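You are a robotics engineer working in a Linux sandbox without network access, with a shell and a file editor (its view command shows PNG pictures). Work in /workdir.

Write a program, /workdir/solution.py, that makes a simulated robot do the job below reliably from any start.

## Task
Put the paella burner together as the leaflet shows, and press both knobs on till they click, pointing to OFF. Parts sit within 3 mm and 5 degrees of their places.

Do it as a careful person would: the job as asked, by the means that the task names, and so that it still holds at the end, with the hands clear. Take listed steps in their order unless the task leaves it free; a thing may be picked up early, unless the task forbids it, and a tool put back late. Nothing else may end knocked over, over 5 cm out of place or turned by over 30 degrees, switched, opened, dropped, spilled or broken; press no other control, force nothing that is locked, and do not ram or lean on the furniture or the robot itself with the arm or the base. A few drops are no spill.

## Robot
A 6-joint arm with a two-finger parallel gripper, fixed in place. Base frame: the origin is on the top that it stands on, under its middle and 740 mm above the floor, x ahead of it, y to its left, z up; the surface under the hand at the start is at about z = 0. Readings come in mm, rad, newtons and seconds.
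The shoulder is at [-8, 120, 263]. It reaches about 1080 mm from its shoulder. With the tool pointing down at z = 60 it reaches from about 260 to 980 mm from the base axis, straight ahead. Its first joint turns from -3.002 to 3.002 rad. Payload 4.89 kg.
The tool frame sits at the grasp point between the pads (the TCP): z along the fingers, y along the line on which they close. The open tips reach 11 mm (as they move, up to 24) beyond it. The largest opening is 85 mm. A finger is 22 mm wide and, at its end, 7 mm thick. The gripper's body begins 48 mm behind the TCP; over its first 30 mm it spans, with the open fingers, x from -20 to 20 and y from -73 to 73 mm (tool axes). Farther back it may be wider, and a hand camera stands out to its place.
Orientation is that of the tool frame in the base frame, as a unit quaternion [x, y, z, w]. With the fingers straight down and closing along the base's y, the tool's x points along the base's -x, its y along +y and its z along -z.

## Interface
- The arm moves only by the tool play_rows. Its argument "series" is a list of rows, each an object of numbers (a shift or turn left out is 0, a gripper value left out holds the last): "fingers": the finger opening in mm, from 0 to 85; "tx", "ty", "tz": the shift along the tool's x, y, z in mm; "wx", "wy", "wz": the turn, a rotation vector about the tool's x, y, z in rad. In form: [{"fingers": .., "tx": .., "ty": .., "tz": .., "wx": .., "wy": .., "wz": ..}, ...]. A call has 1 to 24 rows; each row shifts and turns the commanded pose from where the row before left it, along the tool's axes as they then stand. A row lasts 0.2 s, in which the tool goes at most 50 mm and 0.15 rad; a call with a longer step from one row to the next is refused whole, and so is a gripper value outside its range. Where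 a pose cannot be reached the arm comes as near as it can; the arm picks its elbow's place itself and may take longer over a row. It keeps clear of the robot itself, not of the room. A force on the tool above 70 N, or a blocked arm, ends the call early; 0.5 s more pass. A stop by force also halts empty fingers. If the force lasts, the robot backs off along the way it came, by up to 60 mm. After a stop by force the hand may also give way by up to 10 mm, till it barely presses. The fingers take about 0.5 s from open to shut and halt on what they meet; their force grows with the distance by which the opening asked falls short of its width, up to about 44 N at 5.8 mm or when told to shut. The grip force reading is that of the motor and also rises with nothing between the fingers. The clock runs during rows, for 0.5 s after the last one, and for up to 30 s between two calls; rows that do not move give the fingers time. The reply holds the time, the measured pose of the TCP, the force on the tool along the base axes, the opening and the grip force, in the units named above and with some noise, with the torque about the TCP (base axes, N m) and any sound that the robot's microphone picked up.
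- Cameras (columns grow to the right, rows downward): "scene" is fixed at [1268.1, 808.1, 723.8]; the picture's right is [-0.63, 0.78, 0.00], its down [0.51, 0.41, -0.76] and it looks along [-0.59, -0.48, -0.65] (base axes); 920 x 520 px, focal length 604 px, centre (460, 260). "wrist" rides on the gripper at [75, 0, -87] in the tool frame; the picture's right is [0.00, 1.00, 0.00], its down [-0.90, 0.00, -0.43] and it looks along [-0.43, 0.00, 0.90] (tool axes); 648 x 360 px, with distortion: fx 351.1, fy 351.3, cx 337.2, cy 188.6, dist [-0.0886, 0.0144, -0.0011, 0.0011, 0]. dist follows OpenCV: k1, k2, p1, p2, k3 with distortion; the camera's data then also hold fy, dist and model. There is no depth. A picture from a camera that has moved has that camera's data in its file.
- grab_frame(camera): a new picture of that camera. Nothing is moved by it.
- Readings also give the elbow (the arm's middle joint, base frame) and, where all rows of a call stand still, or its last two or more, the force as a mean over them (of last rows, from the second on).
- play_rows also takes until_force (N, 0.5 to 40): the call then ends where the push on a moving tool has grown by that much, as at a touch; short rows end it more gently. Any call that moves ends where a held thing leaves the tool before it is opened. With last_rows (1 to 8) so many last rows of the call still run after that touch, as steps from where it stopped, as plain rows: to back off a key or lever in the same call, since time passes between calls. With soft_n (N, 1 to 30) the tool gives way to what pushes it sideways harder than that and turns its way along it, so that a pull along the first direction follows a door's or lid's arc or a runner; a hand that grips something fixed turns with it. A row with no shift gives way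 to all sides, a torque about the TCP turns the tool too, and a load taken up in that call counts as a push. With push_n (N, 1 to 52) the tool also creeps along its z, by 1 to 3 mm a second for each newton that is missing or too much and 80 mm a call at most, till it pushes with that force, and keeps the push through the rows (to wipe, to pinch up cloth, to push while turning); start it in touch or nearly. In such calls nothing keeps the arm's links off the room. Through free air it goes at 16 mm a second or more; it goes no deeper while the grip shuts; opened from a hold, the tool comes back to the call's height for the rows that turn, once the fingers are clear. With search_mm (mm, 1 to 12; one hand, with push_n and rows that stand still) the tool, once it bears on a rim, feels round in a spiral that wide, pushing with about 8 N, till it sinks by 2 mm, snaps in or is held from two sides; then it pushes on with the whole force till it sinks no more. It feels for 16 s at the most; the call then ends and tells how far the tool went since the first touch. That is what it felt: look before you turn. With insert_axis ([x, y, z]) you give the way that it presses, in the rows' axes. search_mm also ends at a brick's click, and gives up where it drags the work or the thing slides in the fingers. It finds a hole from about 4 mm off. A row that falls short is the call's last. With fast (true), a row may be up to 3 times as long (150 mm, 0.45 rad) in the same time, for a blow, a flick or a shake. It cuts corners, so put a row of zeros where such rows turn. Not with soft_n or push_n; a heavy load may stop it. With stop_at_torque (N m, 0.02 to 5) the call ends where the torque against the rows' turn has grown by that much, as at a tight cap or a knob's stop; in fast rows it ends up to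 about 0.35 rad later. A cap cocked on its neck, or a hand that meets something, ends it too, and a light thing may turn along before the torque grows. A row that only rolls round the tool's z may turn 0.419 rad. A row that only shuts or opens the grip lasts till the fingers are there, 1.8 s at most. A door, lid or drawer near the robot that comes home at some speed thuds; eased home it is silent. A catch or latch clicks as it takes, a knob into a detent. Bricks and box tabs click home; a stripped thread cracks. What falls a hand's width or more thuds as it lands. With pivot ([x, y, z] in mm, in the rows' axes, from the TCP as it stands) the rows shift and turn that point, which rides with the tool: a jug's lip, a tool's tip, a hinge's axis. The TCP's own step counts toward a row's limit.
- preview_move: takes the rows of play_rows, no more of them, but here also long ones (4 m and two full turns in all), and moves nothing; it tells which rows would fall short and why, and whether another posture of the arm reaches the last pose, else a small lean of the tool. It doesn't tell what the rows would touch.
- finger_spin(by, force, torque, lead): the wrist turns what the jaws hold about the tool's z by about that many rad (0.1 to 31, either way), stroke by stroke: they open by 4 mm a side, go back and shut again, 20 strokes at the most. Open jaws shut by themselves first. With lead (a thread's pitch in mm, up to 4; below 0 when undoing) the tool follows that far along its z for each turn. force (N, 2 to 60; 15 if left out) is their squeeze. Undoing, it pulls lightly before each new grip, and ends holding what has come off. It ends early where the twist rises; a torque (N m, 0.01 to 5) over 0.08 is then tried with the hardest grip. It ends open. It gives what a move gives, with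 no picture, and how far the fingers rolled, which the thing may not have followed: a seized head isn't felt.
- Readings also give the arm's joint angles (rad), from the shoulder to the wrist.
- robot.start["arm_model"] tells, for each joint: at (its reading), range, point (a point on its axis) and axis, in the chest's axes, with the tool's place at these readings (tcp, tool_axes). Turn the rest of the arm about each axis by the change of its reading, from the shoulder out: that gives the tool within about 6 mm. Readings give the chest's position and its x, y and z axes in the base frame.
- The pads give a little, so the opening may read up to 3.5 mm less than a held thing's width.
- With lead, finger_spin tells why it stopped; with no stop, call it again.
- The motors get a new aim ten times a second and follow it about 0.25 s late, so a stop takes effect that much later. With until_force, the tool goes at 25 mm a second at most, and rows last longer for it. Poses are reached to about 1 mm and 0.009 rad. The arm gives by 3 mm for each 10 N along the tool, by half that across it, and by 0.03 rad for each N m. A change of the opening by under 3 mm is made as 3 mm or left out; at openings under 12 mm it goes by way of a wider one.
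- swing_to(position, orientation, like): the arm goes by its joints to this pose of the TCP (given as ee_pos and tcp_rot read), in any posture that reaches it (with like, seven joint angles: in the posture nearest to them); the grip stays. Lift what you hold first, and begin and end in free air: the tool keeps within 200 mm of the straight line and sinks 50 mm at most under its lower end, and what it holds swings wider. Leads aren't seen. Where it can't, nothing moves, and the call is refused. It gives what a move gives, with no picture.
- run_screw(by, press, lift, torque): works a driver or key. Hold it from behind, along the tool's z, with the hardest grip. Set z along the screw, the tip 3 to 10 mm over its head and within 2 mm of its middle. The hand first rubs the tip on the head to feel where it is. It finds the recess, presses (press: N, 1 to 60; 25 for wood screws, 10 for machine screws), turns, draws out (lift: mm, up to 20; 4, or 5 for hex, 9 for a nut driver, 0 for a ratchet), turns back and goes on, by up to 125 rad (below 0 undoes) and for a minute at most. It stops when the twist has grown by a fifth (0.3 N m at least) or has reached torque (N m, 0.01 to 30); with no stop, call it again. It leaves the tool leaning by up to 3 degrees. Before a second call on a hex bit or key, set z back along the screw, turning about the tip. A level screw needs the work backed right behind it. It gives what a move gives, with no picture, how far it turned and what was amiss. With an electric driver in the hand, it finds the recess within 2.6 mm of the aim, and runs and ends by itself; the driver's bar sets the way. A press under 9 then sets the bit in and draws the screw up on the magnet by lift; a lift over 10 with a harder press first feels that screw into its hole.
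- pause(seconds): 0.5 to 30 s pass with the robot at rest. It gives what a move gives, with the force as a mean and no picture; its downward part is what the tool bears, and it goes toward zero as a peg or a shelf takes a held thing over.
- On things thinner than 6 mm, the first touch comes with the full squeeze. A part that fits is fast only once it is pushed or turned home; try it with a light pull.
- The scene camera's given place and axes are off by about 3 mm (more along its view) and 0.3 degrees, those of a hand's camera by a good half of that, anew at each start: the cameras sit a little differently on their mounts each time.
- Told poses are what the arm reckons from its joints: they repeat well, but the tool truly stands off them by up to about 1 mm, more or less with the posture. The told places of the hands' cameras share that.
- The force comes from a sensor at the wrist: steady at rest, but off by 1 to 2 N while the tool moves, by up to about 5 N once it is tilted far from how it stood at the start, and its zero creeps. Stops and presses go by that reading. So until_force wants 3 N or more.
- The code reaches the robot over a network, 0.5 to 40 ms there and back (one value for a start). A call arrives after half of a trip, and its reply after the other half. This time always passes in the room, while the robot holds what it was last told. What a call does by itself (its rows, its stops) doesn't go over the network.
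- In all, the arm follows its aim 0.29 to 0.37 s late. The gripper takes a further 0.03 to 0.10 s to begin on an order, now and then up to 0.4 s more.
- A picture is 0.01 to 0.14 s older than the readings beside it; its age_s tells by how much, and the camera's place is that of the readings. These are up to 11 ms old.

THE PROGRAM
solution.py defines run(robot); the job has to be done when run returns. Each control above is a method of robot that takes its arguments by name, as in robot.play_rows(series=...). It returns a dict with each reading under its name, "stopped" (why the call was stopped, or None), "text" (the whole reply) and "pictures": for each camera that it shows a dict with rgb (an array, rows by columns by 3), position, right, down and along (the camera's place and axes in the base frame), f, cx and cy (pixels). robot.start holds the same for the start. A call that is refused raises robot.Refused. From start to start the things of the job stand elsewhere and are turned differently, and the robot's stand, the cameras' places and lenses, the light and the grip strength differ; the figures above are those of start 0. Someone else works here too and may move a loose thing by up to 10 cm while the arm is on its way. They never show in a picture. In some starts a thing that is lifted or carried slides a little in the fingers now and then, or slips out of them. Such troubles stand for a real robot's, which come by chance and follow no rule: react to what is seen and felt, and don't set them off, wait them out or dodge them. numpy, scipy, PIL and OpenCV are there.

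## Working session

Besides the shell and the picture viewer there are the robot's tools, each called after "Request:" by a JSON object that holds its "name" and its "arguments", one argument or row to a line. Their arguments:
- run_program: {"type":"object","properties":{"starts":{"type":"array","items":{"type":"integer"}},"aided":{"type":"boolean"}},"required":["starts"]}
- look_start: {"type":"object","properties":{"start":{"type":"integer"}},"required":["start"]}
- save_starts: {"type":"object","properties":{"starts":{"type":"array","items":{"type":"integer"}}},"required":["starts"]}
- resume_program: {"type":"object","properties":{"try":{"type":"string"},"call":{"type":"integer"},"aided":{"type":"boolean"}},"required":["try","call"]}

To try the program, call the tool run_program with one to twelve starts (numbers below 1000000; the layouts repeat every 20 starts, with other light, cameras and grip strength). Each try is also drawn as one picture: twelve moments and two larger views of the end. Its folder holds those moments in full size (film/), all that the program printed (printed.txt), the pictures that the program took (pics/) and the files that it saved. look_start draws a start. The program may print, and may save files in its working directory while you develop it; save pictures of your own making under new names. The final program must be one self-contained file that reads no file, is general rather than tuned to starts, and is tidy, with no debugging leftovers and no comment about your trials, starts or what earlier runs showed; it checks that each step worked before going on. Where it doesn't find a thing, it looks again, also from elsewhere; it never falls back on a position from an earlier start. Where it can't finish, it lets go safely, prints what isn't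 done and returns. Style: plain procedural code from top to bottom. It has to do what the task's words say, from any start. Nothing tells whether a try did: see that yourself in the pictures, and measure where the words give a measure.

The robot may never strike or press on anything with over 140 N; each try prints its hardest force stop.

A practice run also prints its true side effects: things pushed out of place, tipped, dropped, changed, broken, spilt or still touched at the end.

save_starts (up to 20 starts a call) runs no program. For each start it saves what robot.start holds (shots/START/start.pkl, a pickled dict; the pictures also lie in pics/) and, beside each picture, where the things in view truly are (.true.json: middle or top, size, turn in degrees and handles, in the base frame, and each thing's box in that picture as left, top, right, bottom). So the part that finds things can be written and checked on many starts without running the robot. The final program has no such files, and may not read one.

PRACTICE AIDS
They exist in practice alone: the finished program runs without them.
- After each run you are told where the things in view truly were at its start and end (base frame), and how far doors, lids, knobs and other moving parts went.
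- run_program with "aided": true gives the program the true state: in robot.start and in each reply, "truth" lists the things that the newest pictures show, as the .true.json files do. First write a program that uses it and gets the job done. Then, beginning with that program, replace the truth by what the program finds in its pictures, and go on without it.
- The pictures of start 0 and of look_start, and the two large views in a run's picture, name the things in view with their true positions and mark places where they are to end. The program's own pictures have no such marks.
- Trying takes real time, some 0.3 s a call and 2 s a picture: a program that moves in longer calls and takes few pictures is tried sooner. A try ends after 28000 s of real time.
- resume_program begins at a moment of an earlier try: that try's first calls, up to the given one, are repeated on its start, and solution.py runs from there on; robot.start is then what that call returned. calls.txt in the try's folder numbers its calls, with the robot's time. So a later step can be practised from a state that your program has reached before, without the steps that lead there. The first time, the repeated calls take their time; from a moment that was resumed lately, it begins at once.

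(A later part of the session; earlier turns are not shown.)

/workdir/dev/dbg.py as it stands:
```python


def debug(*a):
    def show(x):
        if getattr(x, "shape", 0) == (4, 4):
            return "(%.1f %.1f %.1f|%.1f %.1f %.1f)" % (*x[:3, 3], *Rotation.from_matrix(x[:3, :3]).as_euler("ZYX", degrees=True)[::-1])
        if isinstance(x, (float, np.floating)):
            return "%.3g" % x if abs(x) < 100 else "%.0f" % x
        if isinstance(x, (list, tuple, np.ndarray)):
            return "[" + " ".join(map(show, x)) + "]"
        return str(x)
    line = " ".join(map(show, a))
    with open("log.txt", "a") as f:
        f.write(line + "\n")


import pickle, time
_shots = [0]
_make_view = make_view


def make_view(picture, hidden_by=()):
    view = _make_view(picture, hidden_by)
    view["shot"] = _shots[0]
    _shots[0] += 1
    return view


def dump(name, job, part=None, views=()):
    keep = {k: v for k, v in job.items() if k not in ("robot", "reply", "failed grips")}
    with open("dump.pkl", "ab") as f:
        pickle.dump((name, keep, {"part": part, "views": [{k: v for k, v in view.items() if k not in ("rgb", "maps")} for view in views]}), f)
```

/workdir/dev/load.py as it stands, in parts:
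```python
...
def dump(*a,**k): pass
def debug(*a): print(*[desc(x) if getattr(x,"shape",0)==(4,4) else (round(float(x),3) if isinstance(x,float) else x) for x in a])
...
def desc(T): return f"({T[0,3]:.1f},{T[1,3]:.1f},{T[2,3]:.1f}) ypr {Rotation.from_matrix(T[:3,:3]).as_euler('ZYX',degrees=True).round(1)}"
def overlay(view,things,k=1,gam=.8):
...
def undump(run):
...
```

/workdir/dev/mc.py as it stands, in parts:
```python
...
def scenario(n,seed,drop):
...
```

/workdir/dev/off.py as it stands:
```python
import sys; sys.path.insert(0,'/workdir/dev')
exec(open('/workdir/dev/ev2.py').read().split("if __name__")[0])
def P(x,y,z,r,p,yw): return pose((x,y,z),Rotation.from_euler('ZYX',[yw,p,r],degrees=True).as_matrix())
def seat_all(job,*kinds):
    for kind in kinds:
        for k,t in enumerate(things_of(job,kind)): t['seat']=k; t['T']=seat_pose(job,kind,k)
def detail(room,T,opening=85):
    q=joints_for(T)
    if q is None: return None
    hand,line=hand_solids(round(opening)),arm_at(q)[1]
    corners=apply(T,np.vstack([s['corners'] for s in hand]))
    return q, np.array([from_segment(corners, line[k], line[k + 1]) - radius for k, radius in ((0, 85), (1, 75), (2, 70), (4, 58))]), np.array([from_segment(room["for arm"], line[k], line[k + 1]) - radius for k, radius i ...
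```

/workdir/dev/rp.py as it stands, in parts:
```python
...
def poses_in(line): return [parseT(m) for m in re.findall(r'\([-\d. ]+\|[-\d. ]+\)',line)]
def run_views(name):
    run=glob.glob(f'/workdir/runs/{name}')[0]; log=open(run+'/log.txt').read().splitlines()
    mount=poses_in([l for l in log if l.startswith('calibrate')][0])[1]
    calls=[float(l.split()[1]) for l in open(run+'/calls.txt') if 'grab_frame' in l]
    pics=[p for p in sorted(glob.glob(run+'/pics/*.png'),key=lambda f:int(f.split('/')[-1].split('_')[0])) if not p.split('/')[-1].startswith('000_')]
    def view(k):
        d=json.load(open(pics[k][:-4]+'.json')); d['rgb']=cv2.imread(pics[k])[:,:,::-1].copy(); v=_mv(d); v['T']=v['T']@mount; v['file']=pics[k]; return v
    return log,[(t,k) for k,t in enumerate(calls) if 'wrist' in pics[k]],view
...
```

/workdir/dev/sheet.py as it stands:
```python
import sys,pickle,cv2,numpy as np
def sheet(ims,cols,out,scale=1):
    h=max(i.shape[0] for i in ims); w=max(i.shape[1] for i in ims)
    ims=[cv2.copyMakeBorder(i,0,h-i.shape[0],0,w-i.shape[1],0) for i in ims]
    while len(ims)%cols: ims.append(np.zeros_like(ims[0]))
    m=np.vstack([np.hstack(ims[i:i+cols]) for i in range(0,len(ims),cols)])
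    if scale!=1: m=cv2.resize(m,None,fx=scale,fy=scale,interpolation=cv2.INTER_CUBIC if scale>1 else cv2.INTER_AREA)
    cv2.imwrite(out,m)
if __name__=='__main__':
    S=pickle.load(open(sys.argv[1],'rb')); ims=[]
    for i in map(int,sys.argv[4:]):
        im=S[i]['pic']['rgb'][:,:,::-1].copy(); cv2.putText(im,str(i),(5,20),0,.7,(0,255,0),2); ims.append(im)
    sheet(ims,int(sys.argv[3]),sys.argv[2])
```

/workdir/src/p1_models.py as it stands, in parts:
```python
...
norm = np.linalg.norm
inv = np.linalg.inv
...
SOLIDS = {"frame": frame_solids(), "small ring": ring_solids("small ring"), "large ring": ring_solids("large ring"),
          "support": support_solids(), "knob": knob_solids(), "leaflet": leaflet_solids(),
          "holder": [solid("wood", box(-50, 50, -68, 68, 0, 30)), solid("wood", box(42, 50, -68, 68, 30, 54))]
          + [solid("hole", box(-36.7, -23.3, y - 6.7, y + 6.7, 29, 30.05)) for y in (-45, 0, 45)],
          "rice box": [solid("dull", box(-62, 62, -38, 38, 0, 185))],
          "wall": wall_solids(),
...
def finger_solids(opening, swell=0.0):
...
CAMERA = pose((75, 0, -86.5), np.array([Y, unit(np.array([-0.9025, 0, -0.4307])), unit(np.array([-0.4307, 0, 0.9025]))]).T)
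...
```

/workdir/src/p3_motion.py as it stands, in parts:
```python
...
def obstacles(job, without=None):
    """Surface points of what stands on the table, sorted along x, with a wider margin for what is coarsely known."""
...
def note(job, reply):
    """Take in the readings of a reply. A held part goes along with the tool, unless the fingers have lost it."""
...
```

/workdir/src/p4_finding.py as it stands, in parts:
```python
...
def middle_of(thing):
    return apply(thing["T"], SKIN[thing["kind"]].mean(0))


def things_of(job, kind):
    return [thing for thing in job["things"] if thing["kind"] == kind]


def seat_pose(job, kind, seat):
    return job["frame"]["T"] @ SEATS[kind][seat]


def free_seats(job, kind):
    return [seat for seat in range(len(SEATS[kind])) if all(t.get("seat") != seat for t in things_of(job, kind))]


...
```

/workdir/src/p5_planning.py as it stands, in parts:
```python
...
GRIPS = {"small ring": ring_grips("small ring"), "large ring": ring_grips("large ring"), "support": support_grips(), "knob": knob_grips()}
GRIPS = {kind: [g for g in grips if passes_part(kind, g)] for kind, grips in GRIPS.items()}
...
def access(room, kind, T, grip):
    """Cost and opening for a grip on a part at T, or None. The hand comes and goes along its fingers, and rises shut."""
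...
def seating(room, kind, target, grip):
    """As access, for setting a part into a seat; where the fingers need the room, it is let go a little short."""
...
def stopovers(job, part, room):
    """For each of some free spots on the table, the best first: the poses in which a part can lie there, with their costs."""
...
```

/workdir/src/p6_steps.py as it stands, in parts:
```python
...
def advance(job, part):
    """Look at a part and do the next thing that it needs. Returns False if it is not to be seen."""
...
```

View /tmp/b.png

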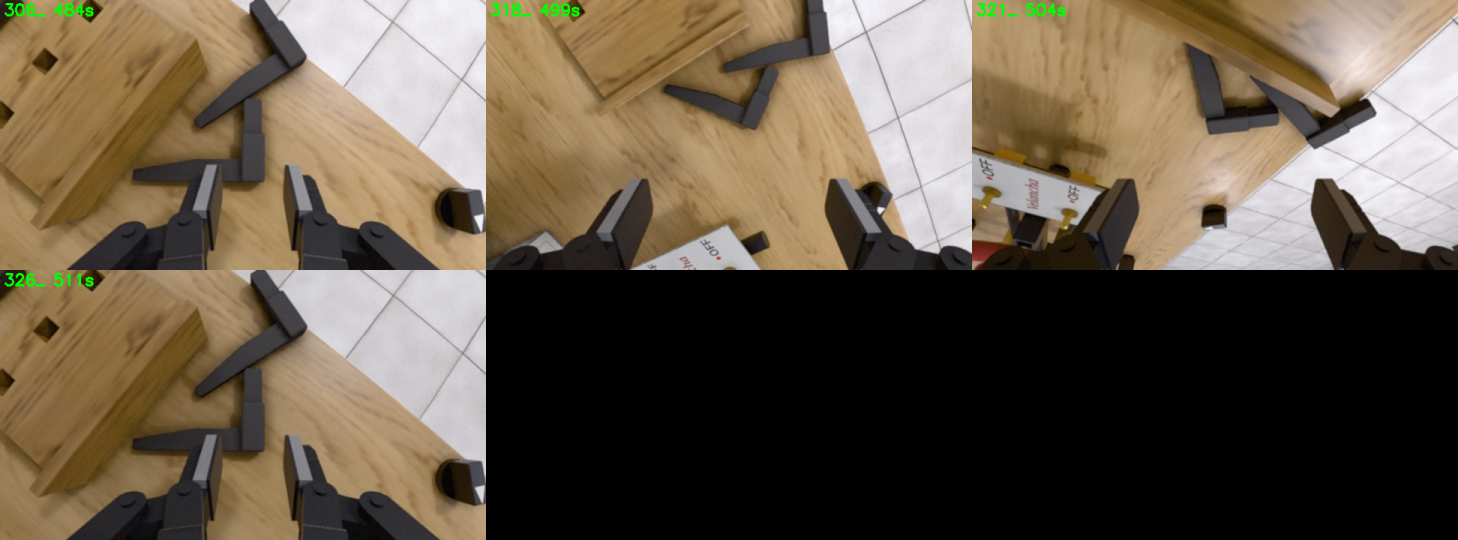

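View /tmp/a.png

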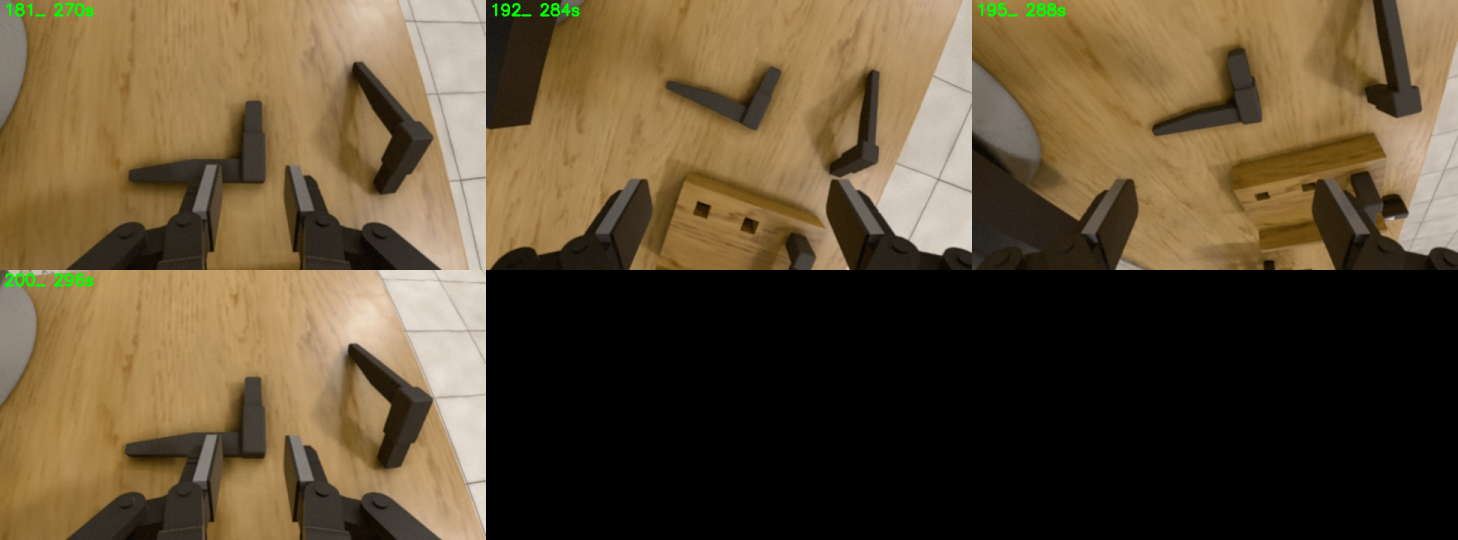

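```bash
cd /workdir && cat mk.sh; grep -n "def undump" -A12 dev/load.py; grep -n " 4[67][0-9]\.[0-9] s" runs/020_start15/calls.txt | head -30
cat > dev/x_take.py <<'EOF'


def load_job(robot, name, before):
    jobs = []
    with open("/workdir/runs/%s/dump.pkl" % name, "rb") as f:
        while True:
            try:
                jobs.append(pickle.load(f))
            except EOFError:
                break
    job = [j for _, j, _ in jobs if j["time"] < before][-1]
    job.update({"robot": robot, "failed grips": [], "held": None})
    note(job, robot.start)
    job["aim"] = job["tool"]
    return job


_follow = follow


def follow(job, legs, pace=45.0, **options):
    start = job["aim"]
    r = _follow(job, legs, pace, **options)
    debug("        follow", r, pace, "from", start, "to", legs[-1][-1], "at", job["tool"], job["joints"], job["reply"]["wrist_force"], job["reply"]["torque"], job["reply"]["stopped"])
    return r


def run(robot):
    first = robot.start["ee_pos"][1] > 100
    job = load_job(robot, "020_start1" if first else "020_start15", 258 if first else 470)
    for t in things_of(job, "large ring"):
        t["seat"], t["T"] = 0, seat_pose(job, "large ring", 0)
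    part = min(things_of(job, "support"), key=lambda t: norm(t["T"][:2, 3] - ((70, 287) if first else (464, -222))))
    put_in = globals()["put_in"] = lambda *a: False
    globals()["set_aside"] = lambda *a: False
    advance(job, part)
EOF
./mk.sh dev/x_take.py
```

```text
#!/bin/sh
cd /workdir; (for f in src/p[0-9]*.py; do cat $f; printf '\n\n'; done; cat dev/dbg.py $1) > solution.py; python -m py_compile solution.py
20:def undump(run):
21-    run=glob.glob(f'/workdir/runs/{run}')[0]
22-    pics=sorted(glob.glob(run+'/pics/*.png'),key=lambda f:int(f.split('/')[-1].split('_')[0])); pics=[p for p in pics if not p.split('/')[-1].startswith('000_')]
23-    def fill(x):
24-        if isinstance(x,dict):
25-            if 'shot' in x and 'rgb' not in x: x['rgb']=cv2.imread(pics[x['shot']])[:,:,::-1].copy(); x['maps']={}
26-            elif 'kind' not in x: [fill(v) for v in x.values()]
27-        elif isinstance(x,list): [fill(v) for v in x]
28-    out=[]
29-    with open(run+'/dump.pkl','rb') as f:
30-        while True:
31-            try: out.append(pickle.load(f))
32-            except EOFError: break
257:257 460.0 s pause
258:258 460.1 s grab_frame
259:259 463.1 s play_rows
260:260 464.1 s pause
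261:261 464.1 s grab_frame
262:262 467.7 s play_rows
263:263 468.8 s pause
264:264 468.8 s grab_frame
265:265 472.5 s play_rows
266:266 473.6 s pause
267:267 473.6 s grab_frame
268:268 475.1 s play_rows
269:269 476.1 s pause
```

Request:
{"name": "resume_program", "arguments": {
  "try": "020_start1",
  "call": 148
}}

```text
start 1: the program ran to its end; ended at 286 s after 17 calls; force stops 0; side effects: none; picture: runs/021_start1/film.png
truly, at the start (base frame, mm): burner frame middle [524.0, 212.0, 43.0], turned 175.0 degrees; small burner ring middle [229.0, 111.0, 20.0], turned -178.0 degrees; large burner ring middle [902.0, 266.0, 20.0], turned -143.0 degrees; pan support middle [223.0, 360.0, 35.0], turned -180.0 degrees; pan support middle [68.0, 379.0, 7.0], turned 1.0 degrees; pan support middle [71.0, 249.0, 6.0], turned 85.0 degrees; gas knob middle [678.0, 412.0, 12.0], turned -160.0 degrees; gas knob middle [302.0, 407.0, 12.0], turned -94.0 degrees; support holder middle [215.0, 315.0, 27.0], turned -180.0 degrees
truly, at the end (base frame, mm): burner frame middle [524.0, 212.0, 43.0], turned 175.0 degrees; large burner ring middle [604.0, 205.0, 76.0], turned 175.0 degrees; pan support middle [223.0, 360.0, 35.0], turned -180.0 degrees; pan support middle [68.0, 379.0, 7.0], turned 1.0 degrees; pan support middle [71.0, 249.0, 6.0], turned 85.0 degrees; gas knob middle [678.0, 412.0, 12.0], turned -160.0 degrees; gas knob middle [302.0, 407.0, 12.0], turned -94.0 degrees; support holder middle [215.0, 315.0, 27.0], turned -180.0 degrees
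```

Request:
{"name": "resume_program", "arguments": {
  "try": "020_start15",
  "call": 263
}}

```text
start 15: the program ran to its end; ended at 500 s after 21 calls; force stops 0; side effects: paellero support is still touched; picture: runs/022_start15/film.png
truly, at the start (base frame, mm): burner frame middle [333.0, -462.0, 42.0], turned 90.0 degrees; small burner ring middle [235.0, -99.0, 20.0], turned 104.0 degrees; large burner ring middle [214.0, -824.0, 20.0], turned 99.0 degrees; pan support middle [438.0, -194.0, 6.0], turned -52.0 degrees; pan support middle [390.0, 19.0, 6.0], turned -3.0 degrees; pan support middle [498.0, -177.0, 6.0], turned -18.0 degrees; gas knob middle [519.0, -382.0, 12.0], turned -133.0 degrees; gas knob middle [486.0, 34.0, 12.0], turned 160.0 degrees; leaflet middle [61.0, -446.0, 133.0], turned 89.0 degrees
truly, at the end (base frame, mm): burner frame middle [333.0, -462.0, 42.0], turned 90.0 degrees; small burner ring middle [334.0, -542.0, 76.0], turned 90.0 degrees; large burner ring middle [334.0, -541.0, 76.0], turned 90.0 degrees; pan support middle [438.0, -194.0, 88.0], turned -52.0 degrees; pan support middle [390.0, 19.0, 6.0], turned -3.0 degrees; pan support middle [498.0, -177.0, 6.0], turned -18.0 degrees; gas knob middle [519.0, -382.0, 12.0], turned -133.0 degrees; gas knob middle [486.0, 34.0, 12.0], turned 160.0 degrees; support holder middle [415.0, -115.0, 27.0], turned 90.0 degrees; leaflet middle [61.0, -446.0, 133.0], turned 89.0 degrees
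```

```bash
cd /workdir && cut -c1-420 runs/021_start1/log.txt; echo; cut -c1-420 runs/022_start15/log.txt
```

```text
        follow True 45 from (105.8 276.1 109.0|-179.8 20.9 19.9) to (58.6 278.4 100.2|180.0 -5.0 -20.0) at (58.6 278.3 100.1|180.0 -5.1 -19.7) [1.16 -0.072 2.72 2.66 1.66 -1.64] [0.4 0.2 0.3] [0 0.07 0] None
  locate support 1 0.809 (71.2 287.8 6.4|-91.0 2.2 -95.1) []
        follow True 45 from (58.6 278.4 100.2|180.0 -5.0 -19.9) to (105.5 277.1 109.2|180.0 21.0 20.0) at (105.7 277.2 109.6|-179.8 21.2 19.8) [0.759 -0.044 2.57 2.18 1.42 -2.75] [0.1 -0.4 -0.8] [0.04 0.06 -0.05] None
  locate support 2 0.851 (71.4 287.7 7.4|-89.8 3.0 -95.2) []
  state None []
  move [1 8.47 2 16 32 32 11 (85.7 285.4 26.6|176.1 -39.7 177.3) (666.8 67.2 83.5|-0.0 -0.0 114.6)]
        follow True 45 from (105.6 277.1 109.4|-179.9 21.0 19.9) to (120.6 280.0 68.7|176.1 -39.7 177.3) at (120.2 280.5 68.3|176.0 -39.9 177.5) [0.463 0.213 2.58 2.19 1.19 0.414] [-0.3 -1.4 -2.1] [0.18 0.14 -0.17] None
  before grip 0.455 (0.2 -0.0 -0.2|0.0 0.1 -0.0)
      ~ 281 None stopped in row 11: the force on the tool changed by as much as was ask [-0.8 -1.1 -0.9]
        follow False 5 from (120.4 280.1 68.6|176.1 -39.8 177.4) to (91.8 284.2 34.3|176.1 -39.7 177.3) at (94.7 284.0 37.1|176.1 -39.9 177.4) [0.513 0.339 2.63 2.39 1.16 0.459] [-0.8 -1.1 -0.9] [0.15 0.13 -0.14] stopped in row 11: the force on the tool changed by as much as was asked; the commanded pose now lies on the row's line, as far along as the tool got
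        follow True 5 from (94.7 284.0 37.1|176.1 -39.9 177.4) to (102.3 282.8 46.3|176.1 -39.9 177.4) at (102.8 283.2 46.3|176.0 -39.8 177.5) [0.497 0.298 2.62 2.33 1.17 0.445] [-0.4 -1.4 -1.9] [0.18 0.11 -0.18] None
        follow True 20 from (102.3 282.8 46.3|176.1 -39.9 177.4) to (129.7 278.6 79.2|176.1 -39.9 177.4) at (129.5 278.8 79.1|175.9 -39.8 177.5) [0.445 0.175 2.56 2.13 1.2 0.398] [-0.8 -1.4 -2.3] [0.19 0.1 -0.18] None

        follow True 45 from (445.8 -200.9 148.9|-179.9 -5.0 -100.3) to (445.1 -201.0 148.6|180.0 -5.0 -100.0) at (444.9 -201.4 149.2|179.7 -4.7 -99.7) [-0.754 0.127 2.31 2.48 1.64 -2.16] [0.1 0.4 0] [-0.06 0.02 -0.01] None
  locate support 1 0.829 (464.8 -222.1 7.8|-90.9 3.0 128.0) []
        follow True 45 from (445.0 -201.2 148.9|179.8 -4.8 -99.9) to (421.7 -225.7 110.4|-180.0 21.0 -160.0) at (422.2 -226.3 110.9|-179.9 21.1 -159.9) [-1.1 0.182 2.49 2.72 1.21 -1.44] [-0.7 -0.1 -2.6] [0.04 -0.21 -0.03] None
  locate support 2 0.87 (464.8 -222.1 7.9|-90.5 2.9 128.1) []
  state None []
  move [2 9.18 2.35 16 32 32 11 (453.8 -229.4 27.7|176.6 -30.5 39.8) (463.3 -616.6 84.8|-0.0 0.1 150.4)]
        follow True 45 from (422.0 -225.9 110.8|-180.0 21.0 -160.0) to (430.3 -244.7 75.0|176.6 -30.5 39.8) at (430.1 -245.2 75.1|176.8 -30.6 39.8) [-1.2 0.358 2.42 2.65 1.05 1.23] [-0.9 0.9 -3.4] [0.02 -0.29 -0.11] None
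  before grip 0.699 (0.0 0.0 0.2|-0.0 -0.0 0.0)
        follow True 5 from (430.2 -244.8 75.0|176.6 -30.5 39.8) to (449.4 -232.3 36.3|176.6 -30.5 39.9) at (449.9 -232.4 36.3|176.8 -30.5 39.7) [-1.14 0.504 2.41 2.83 1.04 1.3] [-1.1 0.8 -3.2] [0.01 -0.31 -0.13] None
        follow True 2 from (449.4 -232.3 36.3|176.6 -30.5 39.9) to (453.7 -229.5 27.7|176.6 -30.5 39.9) at (454.2 -229.4 27.9|176.7 -30.5 39.7) [-1.12 0.536 2.41 2.86 1.04 1.32] [-1.4 0.6 -3.4] [0.05 -0.35 -0.12] None
  gripped (-0.5 -0.3 -0.0|0.0 -0.0 -0.2) 16.1 30
        follow True 4 from (453.7 -229.5 27.7|176.6 -30.5 39.9) to (453.7 -229.5 59.7|176.6 -30.5 39.9) at (454.4 -229.8 60.1|176.6 -30.5 39.8) [-1.12 0.428 2.41 2.76 1.04 1.32] [-1.3 0.8 -5] [0.01 -0.38 -0.13] None
        follow True 15 from (453.7 -229.5 59.7|176.6 -30.5 39.9) to (453.7 -229.5 110.0|176.6 -30.5 39.9) at (454.5 -229.4 109.8|176.6 -30.5 39.8) [-1.12 0.267 2.39 2.58 1.04 1.32] [-0.8 0.6 -5.4] [0.06 -0.34 -0.1] None
    in hand 0.845 0 (-0.0 -0.1 -0.0|0.0 -0.1 0.0) 16.1
```

```bash
cd /workdir && cat dev/rp.py; sed -n 1,19p dev/load.py; for s in 1 15 6 16 3 5; do grep "^calibrate" runs/020_start$s/log.txt; done; ls runs/021_start1/pics runs/022_start15/pics; cat runs/021_start1/pics/*wrist.json | tail -c 900
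```

```text
"""views of a run from its pictures and log"""
exec(open('/workdir/dev/off.py').read())
import re
def parseT(s):
    v=[float(x) for x in re.split(r'[ |]',s.strip('()'))]; return P(*v)
def poses_in(line): return [parseT(m) for m in re.findall(r'\([-\d. ]+\|[-\d. ]+\)',line)]
def run_views(name):
    run=glob.glob(f'/workdir/runs/{name}')[0]; log=open(run+'/log.txt').read().splitlines()
    mount=poses_in([l for l in log if l.startswith('calibrate')][0])[1]
    calls=[float(l.split()[1]) for l in open(run+'/calls.txt') if 'grab_frame' in l]
    pics=[p for p in sorted(glob.glob(run+'/pics/*.png'),key=lambda f:int(f.split('/')[-1].split('_')[0])) if not p.split('/')[-1].startswith('000_')]
    def view(k):
        d=json.load(open(pics[k][:-4]+'.json')); d['rgb']=cv2.imread(pics[k])[:,:,::-1].copy(); v=_mv(d); v['T']=v['T']@mount; v['file']=pics[k]; return v
    return log,[(t,k) for k,t in enumerate(calls) if 'wrist' in pics[k]],view
_mv=make_view
import glob, pickle, json, time
def dump(*a,**k): pass
def debug(*a): print(*[desc(x) if getattr(x,"shape",0)==(4,4) else (round(float(x),3) if isinstance(x,float) else x) for x in a])
for f in sorted(glob.glob('/workdir/src/p[0-9]*.py')): exec(compile(open(f).read(),f,'exec'))
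from sheet import sheet
np.set_printoptions(precision=2,suppress=True,linewidth=170)
def truth(i): return json.load(open(f'/workdir/shots/{i%20}/pics/000_scene.true.json'))['things']
def desc(T): return f"({T[0,3]:.1f},{T[1,3]:.1f},{T[2,3]:.1f}) ypr {Rotation.from_matrix(T[:3,:3]).as_euler('ZYX',degrees=True).round(1)}"
def overlay(view,things,k=1,gam=.8):
    im=cv2.resize((255*(view['rgb'][:,:,::-1]/255.)**gam).astype(np.uint8),None,fx=k,fy=k,interpolation=cv2.INTER_CUBIC)
    for kind,T in things:
        for s in placed(SOLIDS[kind],T):
            if apply(inv(view['T']),s['corners'])[:,2].min()<20 or (s['paint']=='red' and False): continue
            px=(project(view,s['corners'])+.5)*k-.5
            if s['paint']=='red':
                for u in px[[0,8]]: cv2.circle(im,tuple(u.round().astype(int)),1,(0,255,0),-1)
            else: cv2.polylines(im,[cv2.convexHull((px*8).round().astype(np.int32))],True,(0,255,0),1,cv2.LINE_AA,3)
    return im

calibrate 6 0.889 (604.6 203.6 -1.6|-0.0 0.0 174.5) (-0.4 0.2 -3.4|0.1 0.1 0.1)
calibrate 6 0.873 (333.1 -542.5 -0.6|-0.1 0.0 90.4) (-0.1 0.7 -5.1|0.1 0.1 0.1)
calibrate 6 0.9 (327.5 -464.2 -1.6|-0.1 -0.0 89.7) (-1.7 -0.6 8.6|0.1 0.0 -0.0)
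calibrate 6 0.897 (304.9 -474.3 -0.1|-0.0 0.1 87.2) (-0.3 -1.8 2.3|-0.2 0.0 -0.1)
calibrate 6 0.923 (511.4 -160.1 -1.0|0.1 0.1 3.4) (-1.9 -2.4 -1.0|0.0 0.0 0.1)
calibrate 6 0.899 (484.7 254.9 -1.2|-0.0 0.2 -15.3) (1.0 -0.9 -0.8|0.1 -0.0 -0.2)
runs/021_start1/pics:
179_wrist.json
179_wrist.png
182_wrist.json
182_wrist.png
189_wrist.json
189_wrist.png

runs/022_start15/pics:
303_wrist.json
303_wrist.png
306_wrist.json
306_wrist.png
312_wrist.json
312_wrist.png
322_wrist.json
322_wrist.png
{"position": [123.0, 255.5, 192.7], "right": [-0.3358, -0.9419, 0.001], "down": [-0.8829, 0.3151, 0.348], "along": [-0.3281, 0.1159, -0.9375], "f": 351.1, "cx": 337.2, "cy": 188.6, "fy": 351.3, "dist": [-0.0886, 0.0144, -0.0011, 0.0011, 0], "model": "radial", "age_s": 0.028}{"position": [202.2, 310.8, 163.1], "right": [0.34, -0.9405, -0.0029], "down": [-0.6465, -0.2361, 0.7254], "along": [-0.6829, -0.2448, -0.6883], "f": 351.1, "cx": 337.2, "cy": 188.6, "fy": 351.3, "dist": [-0.0886, 0.0144, -0.0011, 0.0011, 0], "model": "radial", "age_s": 0.025}{"position": [119.2, 273.8, 182.5], "right": [0.0872, 0.9947, 0.0543], "down": [0.9663, -0.0711, -0.2477], "along": [-0.2425, 0.074, -0.9674], "f": 351.1, "cx": 337.2, "cy": 188.6, "fy": 351.3, "dist": [-0.0886, 0.0144, -0.0011, 0.0011, 0], "model": "radial", "age_s": 0.042}
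```

```bash
cd /workdir && cat > dev/fing.py <<'EOF'
exec(open('/workdir/dev/rp.py').read())
ims=[]
for name,t0 in (('020_start1',270),('020_start15',484),('020_start6',703),('020_start16',665)):
    log,ts,view=run_views(name)
    t,k=min(ts,key=lambda a:abs(a[0]-t0)); v=view(k)
    mount=poses_in([l for l in log if l.startswith('calibrate')][0])[1]
    d=json.load(open(v['file'][:-4]+'.json'))
    tool=v['T']@inv(mount)@inv(CAMERA)
    SOLIDS['f']=finger_solids(32 if t0<600 else 28.4)[:1]+finger_solids(32 if t0<600 else 28.4)[3:4]
    im=overlay(v,[('f',tool)],4,.6)
    ims.append(im[4*190:4*360,4*220:4*460]); print(name,t,v['lens'][[0,1,0,1],[0,1,2,2]],im.shape)
sheet(ims,2,'/tmp/a.png',0.9)
EOF
python dev/fing.py
```

```text
020_start1 270.2 [351.1 351.3 337.2 188.6] (1440, 2592, 3)
020_start15 483.9 [351.1 351.3 337.2 188.6] (1440, 2592, 3)
020_start6 699.1 [351.1 351.3 337.2 188.6] (1440, 2592, 3)
020_start16 662.2 [351.1 351.3 337.2 188.6] (1440, 2592, 3)
```

View /tmp/a.png

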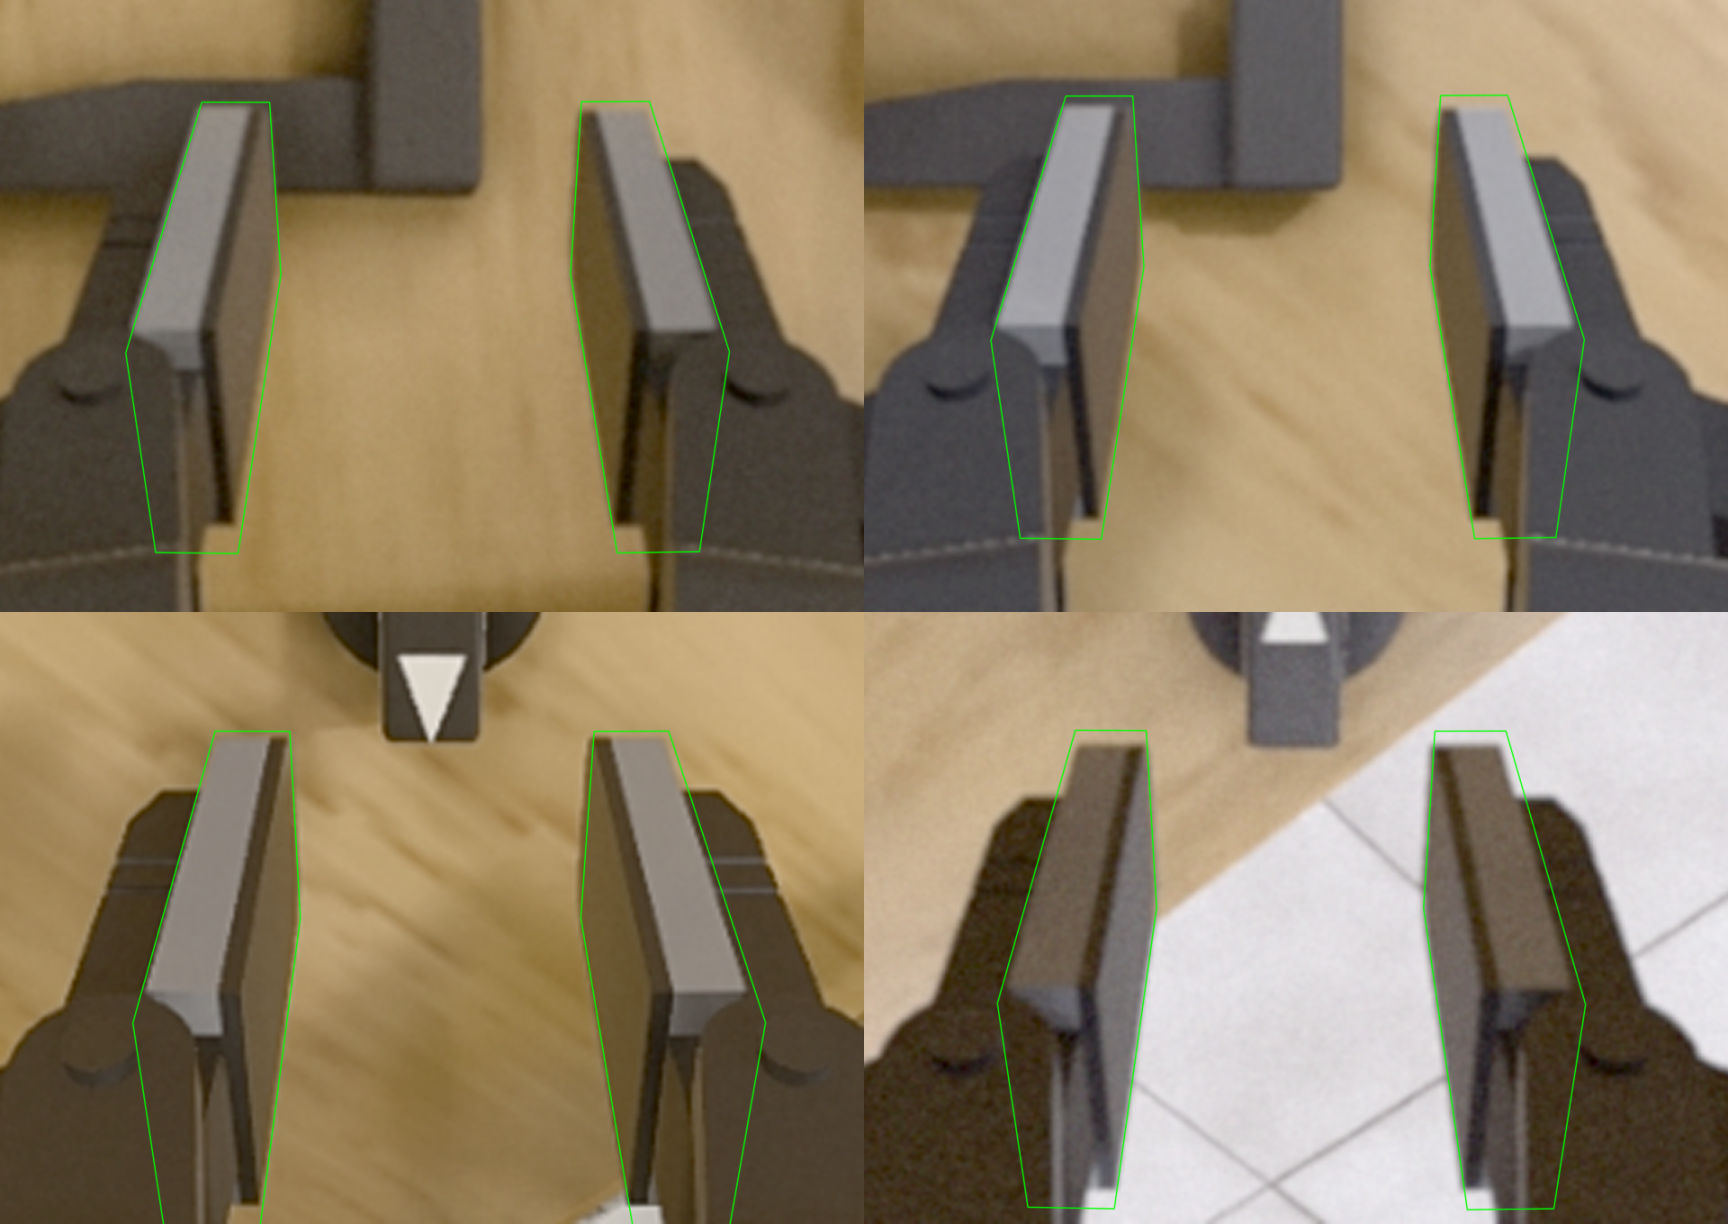

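```bash
cd /workdir && cat > dev/why15.py <<'EOF'
exec(open('/workdir/dev/mc.py').read().split("if __name__")[0])
def explain(job,part):
    kind,room=part['kind'],obstacles(job,part)
    takes=[(i,round(g['cost']+a['cost'],1)) for i,g in enumerate(GRIPS[kind]) for a in [access(room,kind,part['T'],g)] if a]
    ends=[i for i,g in enumerate(GRIPS[kind]) if any(seating(room,kind,seat_pose(job,kind,s),g) for s in free_seats(job,kind))]
    print(desc(part['T']),'free',free_seats(job,kind)); print(' takes',sorted(takes,key=lambda t:t[1])); print(' ends',ends)
    for poses in stopovers(job,part,room):
        out=[]
        for n,(T,cost) in enumerate(poses):
            a=[i for i,_ in takes if access(room,kind,T,GRIPS[kind][i])]; b=[i for i in ends if access(room,kind,T,GRIPS[kind][i])]
            out.append('%d/%d'%(len(a),len(b)))
        print('  spot',middle_of(dict(part,T=T))[:2].round(),'|',' | '.join(' '.join(out[k:k+12]) for k in range(0,len(out),12)))
if __name__=='__main__':
    d=[x for x in undump('020_start15') if x[0]=='none']
    for i,g in enumerate(GRIPS['support']):
        if i%2==0: print(i,g['width'],round(g['cost'],1),g['inserts'],g['T'][:3,2].round(2),end='; ')
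    print()
    job,part=d[0][1],d[0][2]['part']; job['failed grips']=[]
    t0=time.time(); explain(job,part); print(time.time()-t0)
    for a in ((7,0,1),(13,0,1),(11,5,0)):
        explain(*scenario(*a))
EOF
export OMP_NUM_THREADS=1 OPENBLAS_NUM_THREADS=1; python dev/why15.py 2>&1 | sed 's/np.float64//g'
```

```text
0 16 1.0 True [ 0.87  0.   -0.5 ]; 2 16 3.0 True [ 0.87  0.   -0.5 ]; 4 16 0.8 True [ 0.71  0.   -0.71]; 6 16 2.8 True [ 0.71  0.   -0.71]; 8 16 0.5 True [ 0.5   0.   -0.87]; 10 16 2.5 True [ 0.5   0.   -0.87]; 12 16 0.3 True [ 0.26  0.   -0.97]; 14 16 2.3 True [ 0.26  0.   -0.97]; 16 16 0.0 True [ 0.  0. -1.]; 18 16 2.0 True [ 0.  0. -1.]; 20 16 0.3 True [-0.26  0.   -0.97]; 22 16 2.3 True [-0.26  0.   -0.97]; 24 16 0.5 True [-0.5   0.   -0.87]; 26 16 2.5 True [-0.5   0.   -0.87]; 28 16 2.5 True [-0.5   0.   -0.87]; 30 16 0.8 True [-0.71  0.   -0.71]; 32 16 2.8 True [-0.71  0.   -0.71]; 34 16 2.8 True [-0.71  0.   -0.71]; 36 16 1.0 True [-0.87  0.   -0.5 ]; 38 16 3.0 True [-0.87  0.   -0.5 ]; 40 16 3.0 True [-0.87  0.   -0.5 ]; 42 16 3 False [0.5  0.   0.87]; 44 16 3 False [0.87 0.   0.5 ]; 46 16 3 False [ 1.  0. -0.]; 48 16 3 False [-0.87  0.    0.5 ]; 50 16 3 False [-0.5   0.    0.87]; 52 16 3 False [-0.  0.  1.]; 54 16 4.8 False [ 0.   -0.77  0.64]; 56 16 4.4 False [ 0.   -0.87  0.5 ]; 58 16 4.1 False [ 0.   -0.94  0.34]; 60 16 3.7 False [ 0.   -0.98  0.17]; 62 16 3.4 False [-0. -1. -0.]; 64 16 3.0 False [-0.   -0.98 -0.17]; 66 16 2.7 False [-0.   -0.94 -0.34]; 68 16 2.3 True [-0.   -0.87 -0.5 ]; 70 16 2.0 True [-0.   -0.77 -0.64]; 72 16 2.3 True [-0.   -0.64 -0.77]; 74 16 2.7 True [-0.   -0.5  -0.87]; 76 15.8 2.0 False [ 0. -1.  0.]; 78 58 4.0 False [ 0. -1.  0.]; 80 15.8 3.4 False [ 0.34 -0.94  0.  ]; 82 58 4.7 False [ 0.34 -0.94  0.  ]; 84 15.8 3.4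 False [-0.34 -0.94 -0.  ]; 86 58 4.7 False [-0.34 -0.94 -0.  ]; 88 15.8 4.8 False [ 0.64 -0.77  0.  ]; 90 58 5.4 False [ 0.64 -0.77  0.  ]; 92 15.8 4.8 False [-0.64 -0.77 -0.  ]; 94 58 5.4 False [-0.64 -0.77 -0.  ]; 96 16 4.8 False [0.   0.77 0.64]; 98 16 4.4 False [0.   0.87 0.5 ]; 100 16 4.1 False [0.   0.94 0.34]; 102 16 3.7 False [0.   0.98 0.17]; 104 16 3.4 False [0. 1. 0.]; 106 16 3.0 False [ 0.    0.98 -0.17]; 108 16 2.7 False [ 0.    0.94 -0.34]; 110 16 2.3 True [ 0.    0.87 -0.5 ]; 112 16 2.0 True [ 0.    0.77 -0.64]; 114 16 2.3 True [ 0.    0.64 -0.77]; 116 16 2.7 True [ 0.    0.5  -0.87]; 118 15.8 2.0 False [0. 1. 0.]; 120 58 4.0 False [0. 1. 0.]; 122 15.8 3.4 False [0.34 0.94 0.  ]; 124 58 4.7 False [0.34 0.94 0.  ]; 126 15.8 3.4 False [-0.34  0.94  0.  ]; 128 58 4.7 False [-0.34  0.94  0.  ]; 130 15.8 4.8 False [0.64 0.77 0.  ]; 132 58 5.4 False [0.64 0.77 0.  ]; 134 15.8 4.8 False [-0.64  0.77  0.  ]; 136 58 5.4 False [-0.64  0.77  0.  ]; 
(465.5,-221.9,7.8) ypr [128.1   2.9 -90.4] free [0]
 takes [(119, (3.8)), (111, (4.2)), (108, (4.4)), (109, (4.4)), (123, (4.6)), (106, (4.7)), (107, (4.7)), (121, (4.9)), (104, (5.0)), (105, (5.0)), (125, (5.5)), (131, (6.4)), (102, (6.5)), (103, (6.5)), (133, (6.6))]
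 ends [0, 1, 2, 3, 4, 5, 6, 7, 8, 9, 10, 11, 12, 13, 14, 15, 16, 17, 18, 19, 20, 21, 22, 23, 24, 25, 26, 27, 28, 29, 30, 32, 34, 36, 38, 40, 68, 70, 72, 73, 74, 75]
  spot [364.  58.] | 0/4 0/4 0/4 0/3 0/5 0/4 0/2 0/4 0/0 0/0 0/0 0/0 | 11/0 11/0 6/0 10/0 10/0 11/0 14/0 15/0 12/0 13/0 12/0 9/0 | 0/20 0/25 0/24 0/23 0/24 0/10 0/10 0/14 0/17 0/32 0/32 0/20
  spot [274.  28.] | 0/3 0/4 0/4 0/4 0/5 0/4 0/1 0/0 0/0 0/0 0/0 0/0 | 0/0 0/0 0/0 0/0 2/0 3/0 3/0 4/0 4/0 5/0 3/0 1/0 | 0/18 0/19 0/12 0/3 0/4 0/2 0/6 0/5 0/8 0/12 0/14 0/13
  spot [ 244. -182.] | 0/2 0/2 0/3 0/4 0/1 0/1 0/0 0/0 0/0 0/0 0/0 0/0 | 2/0 2/0 2/0 6/0 4/0 6/0 8/0 9/0 5/0 4/0 4/0 0/0 | 0/10 0/8 0/7 0/6 0/6 0/8 0/8 0/6 0/4 0/11 0/11 0/16
  spot [ 214. -782.] | 0/0 0/0 0/1 0/3 0/1 0/1 0/0 0/0 0/0 0/0 0/0 0/0 | 3/0 6/0 6/0 7/0 7/0 10/0 6/0 8/0 7/0 5/0 6/0 1/0 | 0/15 0/20 0/16 0/4 0/8 0/12 0/12 0/22 0/15 0/4 0/13 0/11
  spot [244. -92.] | 0/2 0/4 0/3 0/3 0/2 0/1 0/0 0/0 0/0 0/0 0/0 0/0 | 0/0 0/0 0/0 2/0 3/0 3/0 4/0 3/0 3/0 1/0 1/0 0/0 | 0/16 0/9 0/2 0/2 0/2 0/4 0/4 0/9 0/2 0/8 0/11 0/13
  spot [ 124. -782.] | 0/0 0/0 0/2 0/3 0/0 0/0 0/0 0/0 0/0 0/0 0/0 0/0 | 0/0 1/0 2/0 0/0 1/0 5/0 2/0 2/0 1/0 1/0 0/0 0/0 | 0/9 0/0 0/4 0/2 0/4 0/8 0/4 0/2 0/4 0/2 0/9 0/10
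12.358057498931885
(467.4,-271.8,24.0) ypr [-45.7   0.  180. ] free [0]
 takes [(130, (6.1)), (131, (6.1)), (129, (6.5)), (132, (6.5)), (133, (6.5)), (1, (6.6)), (4, (6.6)), (5, (6.6)), (123, (6.6)), (126, (6.6)), (127, (6.6)), (10, (6.9)), (117, (6.9)), (120, (6.9)), (121, (6.9)), (111, (7.2)), (114, (7.4)), (7, (7.7)), (105, (7.7))]
 ends [55, 58, 59, 62, 63, 64, 65, 66, 67, 68, 69, 70, 71, 72, 73, 74, 75, 76, 77]
  spot [ 424. -242.] | 0/15 0/13 0/17 0/18 0/13 0/13 0/16 0/13 0/12 0/15 0/12 0/15 | 0/0 0/0 0/0 0/0 1/0 1/0 1/0 0/0 0/0 0/0 0/0 0/0 | 2/0 1/0 1/0 1/0 1/2 0/2 1/3 0/0 0/0 0/0 0/0 2/0
  spot [ 424. -362.] | 0/9 0/7 0/9 0/11 0/8 0/8 0/5 0/6 0/6 0/5 0/3 0/4 | 0/0 0/0 0/0 0/0 0/0 1/0 1/0 0/0 1/0 0/0 0/0 0/0 | 2/0 2/0 2/0 0/0 0/0 0/3 0/3 0/1 0/2 0/0 0/0 0/0
  spot [ 184. -422.] | 0/4 0/5 0/9 0/5 0/5 0/9 0/5 0/4 0/7 0/3 0/5 0/6 | 0/0 0/0 0/0 0/0 0/0 0/0 0/0 0/0 0/0 0/0 0/0 0/0 | 0/0 0/0 0/0 1/0 0/0 0/0 0/0 0/0 0/0 0/0 0/0 0/0
  spot [424.  28.] | 0/14 0/17 0/17 0/17 0/19 0/15 0/12 0/15 0/14 0/12 0/14 0/15 | 0/0 0/0 0/0 0/0 0/0 1/0 1/0 1/0 0/0 0/0 1/0 0/0 | 1/0 2/0 2/1 2/1 2/1 0/2 0/2 0/3 1/2 1/1 1/2 0/0
  spot [ 304. -212.] | 0/7 0/10 0/12 0/7 0/9 0/10 0/6 0/8 0/9 0/5 0/7 0/8 | 0/0 0/0 0/0 0/0 0/0 0/0 0/0 0/0 0/0 0/0 0/0 0/0 | 0/0 1/0 1/0 0/0 0/0 0/0 0/0 0/0 0/0 0/0 0/0 0/0
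  spot [334.  28.] | 0/8 0/11 0/9 0/11 0/9 0/8 0/8 0/3 0/3 0/6 0/5 0/3 | 0/0 0/0 0/0 0/0 0/0 1/0 1/0 1/0 1/0 0/0 0/0 0/0 | 1/0 2/0 2/0 2/1 0/1 0/2 0/2 0/3 0/3 1/1 1/0 0/0
(105.8,270.3,16.9) ypr [-19.4   0.  118.6] free [1]
 takes [(14, (6.3)), (15, (6.3)), (16, (6.7)), (17, (6.7)), (11, (7.1)), (5, (7.6)), (10, (8.0)), (133, (8.1))]
 ends [52, 53, 54, 55, 56, 57, 58, 59, 60, 61, 62, 63, 64, 65, 66, 67, 70, 71, 74, 75]
  spot [274. 328.] | 0/17 0/12 0/18 0/18 0/14 0/15 0/15 0/10 0/13 0/13 0/13 0/17 | 0/0 0/0 0/1 0/1 0/0 0/0 0/0 0/0 0/0 0/0 0/0 0/0 | 0/2 0/0 0/0 0/0 0/0 0/0 0/0 0/0 0/2 0/3 0/2 0/1
  spot [154. 298.] | 0/20 0/14 0/12 0/16 0/10 0/13 0/14 0/7 0/12 0/14 0/12 0/17 | 0/0 0/1 0/1 0/1 0/1 0/0 0/0 0/0 0/0 0/0 0/0 0/1 | 0/2 0/0 0/0 0/0 0/0 0/3 0/1 0/2 0/2 0/3 0/3 0/1
  spot [ 64. 298.] | 0/20 0/16 0/12 0/15 0/10 0/9 0/13 0/8 0/5 0/14 0/14 0/10 | 0/1 0/1 0/1 0/1 0/1 0/0 0/0 0/0 0/0 0/0 0/0 0/1 | 0/1 0/0 0/0 0/0 0/0 0/1 0/3 0/3 0/2 0/3 0/3 0/2
  spot [274. 238.] | 0/13 0/10 0/14 0/10 0/12 0/14 0/7 0/9 0/12 0/11 0/13 0/16 | 0/0 0/0 0/0 0/1 0/0 0/0 0/0 0/0 0/0 0/0 0/0 0/0 | 0/0 0/0 0/0 0/0 0/2 0/0 0/0 0/0 0/0 0/3 0/1 0/2
  spot [544.  58.] | 0/8 0/8 0/11 0/6 0/6 0/14 0/7 0/6 0/9 0/6 0/8 0/13 | 0/0 0/0 0/0 0/0 0/0 0/0 0/0 0/0 0/0 0/0 0/0 0/0 | 0/0 0/0 0/0 0/0 0/0 0/0 0/0 0/0 0/0 0/0 0/0 0/2
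  spot [454.  88.] | 0/9 0/12 0/14 0/9 0/12 0/16 0/6 0/10 0/12 0/10 0/11 0/14 | 0/0 0/0 0/0 0/0 0/0 0/0 0/0 0/0 0/0 0/0 0/0 0/0 | 0/0 0/0 0/0 0/0 0/0 0/0 0/0 0/0 0/0 0/0 0/0 0/0
(306.4,406.4,0.0) ypr [-47.1   0.    0. ] free [1]
 takes []
 ends [52, 54, 55, 56, 57, 58, 59, 60, 61, 62, 63, 64, 65, 66, 70]
  spot [544. 124.] | 0/6 0/8 0/5 0/4 0/5 0/5 0/5 0/8 0/4 0/6 0/11 0/5 | 0/1 0/1 0/0 0/0 0/0 0/0 0/0 0/0 0/0 0/0 0/0 0/0 | 0/0 0/0 0/0 0/0 0/0 0/0 0/0 0/0 0/0 0/0 0/0 0/0
  spot [304. 394.] | 0/3 0/0 0/0 0/2 0/0 0/2 0/2 0/0 0/0 0/0 0/0 0/2 | 0/0 0/0 0/0 0/0 0/0 0/0 0/0 0/0 0/0 0/0 0/0 0/0 | 0/0 0/0 0/0 0/0 0/0 0/0 0/0 0/0 0/0 0/0 0/0 0/0
  spot [634. 154.] | 0/9 0/8 0/7 0/6 0/6 0/7 0/5 0/8 0/9 0/8 0/11 0/9 | 0/0 0/0 0/0 0/0 0/0 0/0 0/0 0/0 0/0 0/0 0/0 0/0 | 0/0 0/0 0/0 0/0 0/0 0/0 0/0 0/0 0/0 0/0 0/0 0/0
  spot [274. 214.] | 0/7 0/9 0/10 0/5 0/8 0/8 0/5 0/7 0/7 0/7 0/10 0/10 | 0/0 0/0 0/0 0/0 0/0 0/0 0/0 0/0 0/0 0/0 0/0 0/0 | 0/0 0/0 0/0 0/0 0/0 0/0 0/0 0/0 0/0 0/0 0/0 0/0
  spot [ 94. 364.] | 0/15 0/15 0/11 0/13 0/12 0/10 0/12 0/12 0/9 0/13 0/13 0/11 | 0/0 0/0 0/0 0/1 0/1 0/0 0/0 0/0 0/0 0/0 0/0 0/0 | 0/0 0/0 0/0 0/0 0/0 0/0 0/0 0/0 0/0 0/0 0/0 0/0
  spot [  4. 364.] | 0/12 0/15 0/13 0/13 0/13 0/12 0/12 0/12 0/14 0/12 0/14 0/14 | 0/1 0/1 0/1 0/1 0/1 0/1 0/0 0/0 0/0 0/0 0/0 0/1 | 0/0 0/0 0/0 0/0 0/0 0/0 0/0 0/0 0/0 0/0 0/0 0/0
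```

```bash
cd /workdir && cat dev/sub.py dev/ev2.py | head -70; grep -c "left the tool" runs/020_*/log.txt; grep -h "thud\|left the tool" runs/020_*/log.txt | cut -c1-150
```

```text
def sub(p,*pairs):
    import glob
    p=glob.glob('/workdir/src/'+p+'*')[0]; s=open(p).read()
    for a,b in zip(pairs[::2],pairs[1::2]):
        assert s.count(a)==1,(a,s.count(a))
        s=s.replace(a,b)
    open(p,'w').write(s)
"""planner on truth layouts"""
exec(open('/workdir/dev/load.py').read())
import sys
def debug(*a): pass
class Fake:
    def __init__(s,st): s.st=st
    def grab_frame(s,camera): return s.st
import copy
_cache={}
def true_job(n,side):
    import os
    f=f"/tmp/tj{n}_{side}.pkl"
    if not os.path.exists(f): j={k:v for k,v in true_job0(n,side).items() if k not in ("robot","reply")}; open(f,"wb").write(pickle.dumps(j))
    return pickle.load(open(f,"rb"))
def true_job0(n,side):
    st=pickle.load(open(f'/workdir/shots/{n}/start.pkl','rb'))
    job={"robot":Fake(st),"held":None,"mount":np.eye(4),"scene mount":np.eye(4),"failed grips":[],"snaps":0}
    note(job,st); job['aim']=job['hub']=job['tool']; find_furniture(job)
    for t in truth(n):
        c=np.array(t['centre']); yaw=t['yaw']*DEG; nm=t['name']
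        if 'frame' in nm: job['frame']['T']=flat_pose(c[0],c[1],0,yaw)@pose((-80,0,0))
        if 'ring' in nm: job['things'].append({'kind':nm.split()[0]+' ring','T':flat_pose(c[0],c[1],0,yaw)})
        if 'knob' in nm: job['things'].append({'kind':'knob','T':flat_pose(c[0],c[1],0,yaw)})
        if 'holder' in nm: job['things'].append({'kind':'holder','T':flat_pose(c[0],c[1],0,yaw+np.pi)})
        if nm=='pan support':
            tl=t['tilt']; R=turn(Z*(yaw+np.pi))@(turn(X*side*tl*DEG) if tl>55 else turn(Y*tl*DEG))
            if tl>80: R=turn(Z*(yaw+np.pi))@RESTS['support'][side<0][:3,:3]
            T=pose(c-R@(38.5,0,5),R)
            if tl>80: T[2,3]=8
            job['things'].append({'kind':'support','T':T,'tilt':tl})
    return job
if __name__=='__main__':
  for n in map(int,sys.argv[1:]):
    job=true_job(n,1); out=[]; t0=time.time()
    for kind in SEATS:
        for part in sorted(things_of(job,kind),key=lambda p:p['T'][2,2]):
            s=kind[0]+str(part.get('tilt',''))+':'
            for k in range(3):
                m=plan_move(job,part)
                if not m: s+='FAIL'; break
                part['T']=m['target']; s+='%.0f'%m['cost']+('>' if m['seat'] is None else '')
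                if m['seat'] is not None: part['seat']=m['seat']; break
            out.append(s)
    print(n,' '.join(out),'rice' if things_of(job,'rice box') else 'NORICE','%.0fs'%(time.time()-t0),flush=True)
runs/020_start1/log.txt:0
runs/020_start10/log.txt:1
runs/020_start11/log.txt:0
runs/020_start14/log.txt:0
runs/020_start15/log.txt:0
runs/020_start16/log.txt:2
runs/020_start17/log.txt:0
runs/020_start18/log.txt:0
runs/020_start19/log.txt:0
runs/020_start3/log.txt:0
runs/020_start5/log.txt:0
runs/020_start6/log.txt:0
      ~ 230 None stopped in row 6: the held thing left the tool; the commanded pose is  [0.2 -0.5 0.2]
      ~ 159 None stopped in row 5: the held thing left the tool; the commanded pose is  [-0.2 -0.3 -0.5]
      ~ 579 None stopped in row 11: the held thing left the tool; the commanded pose is [0.5 0.2 -1.1]
```

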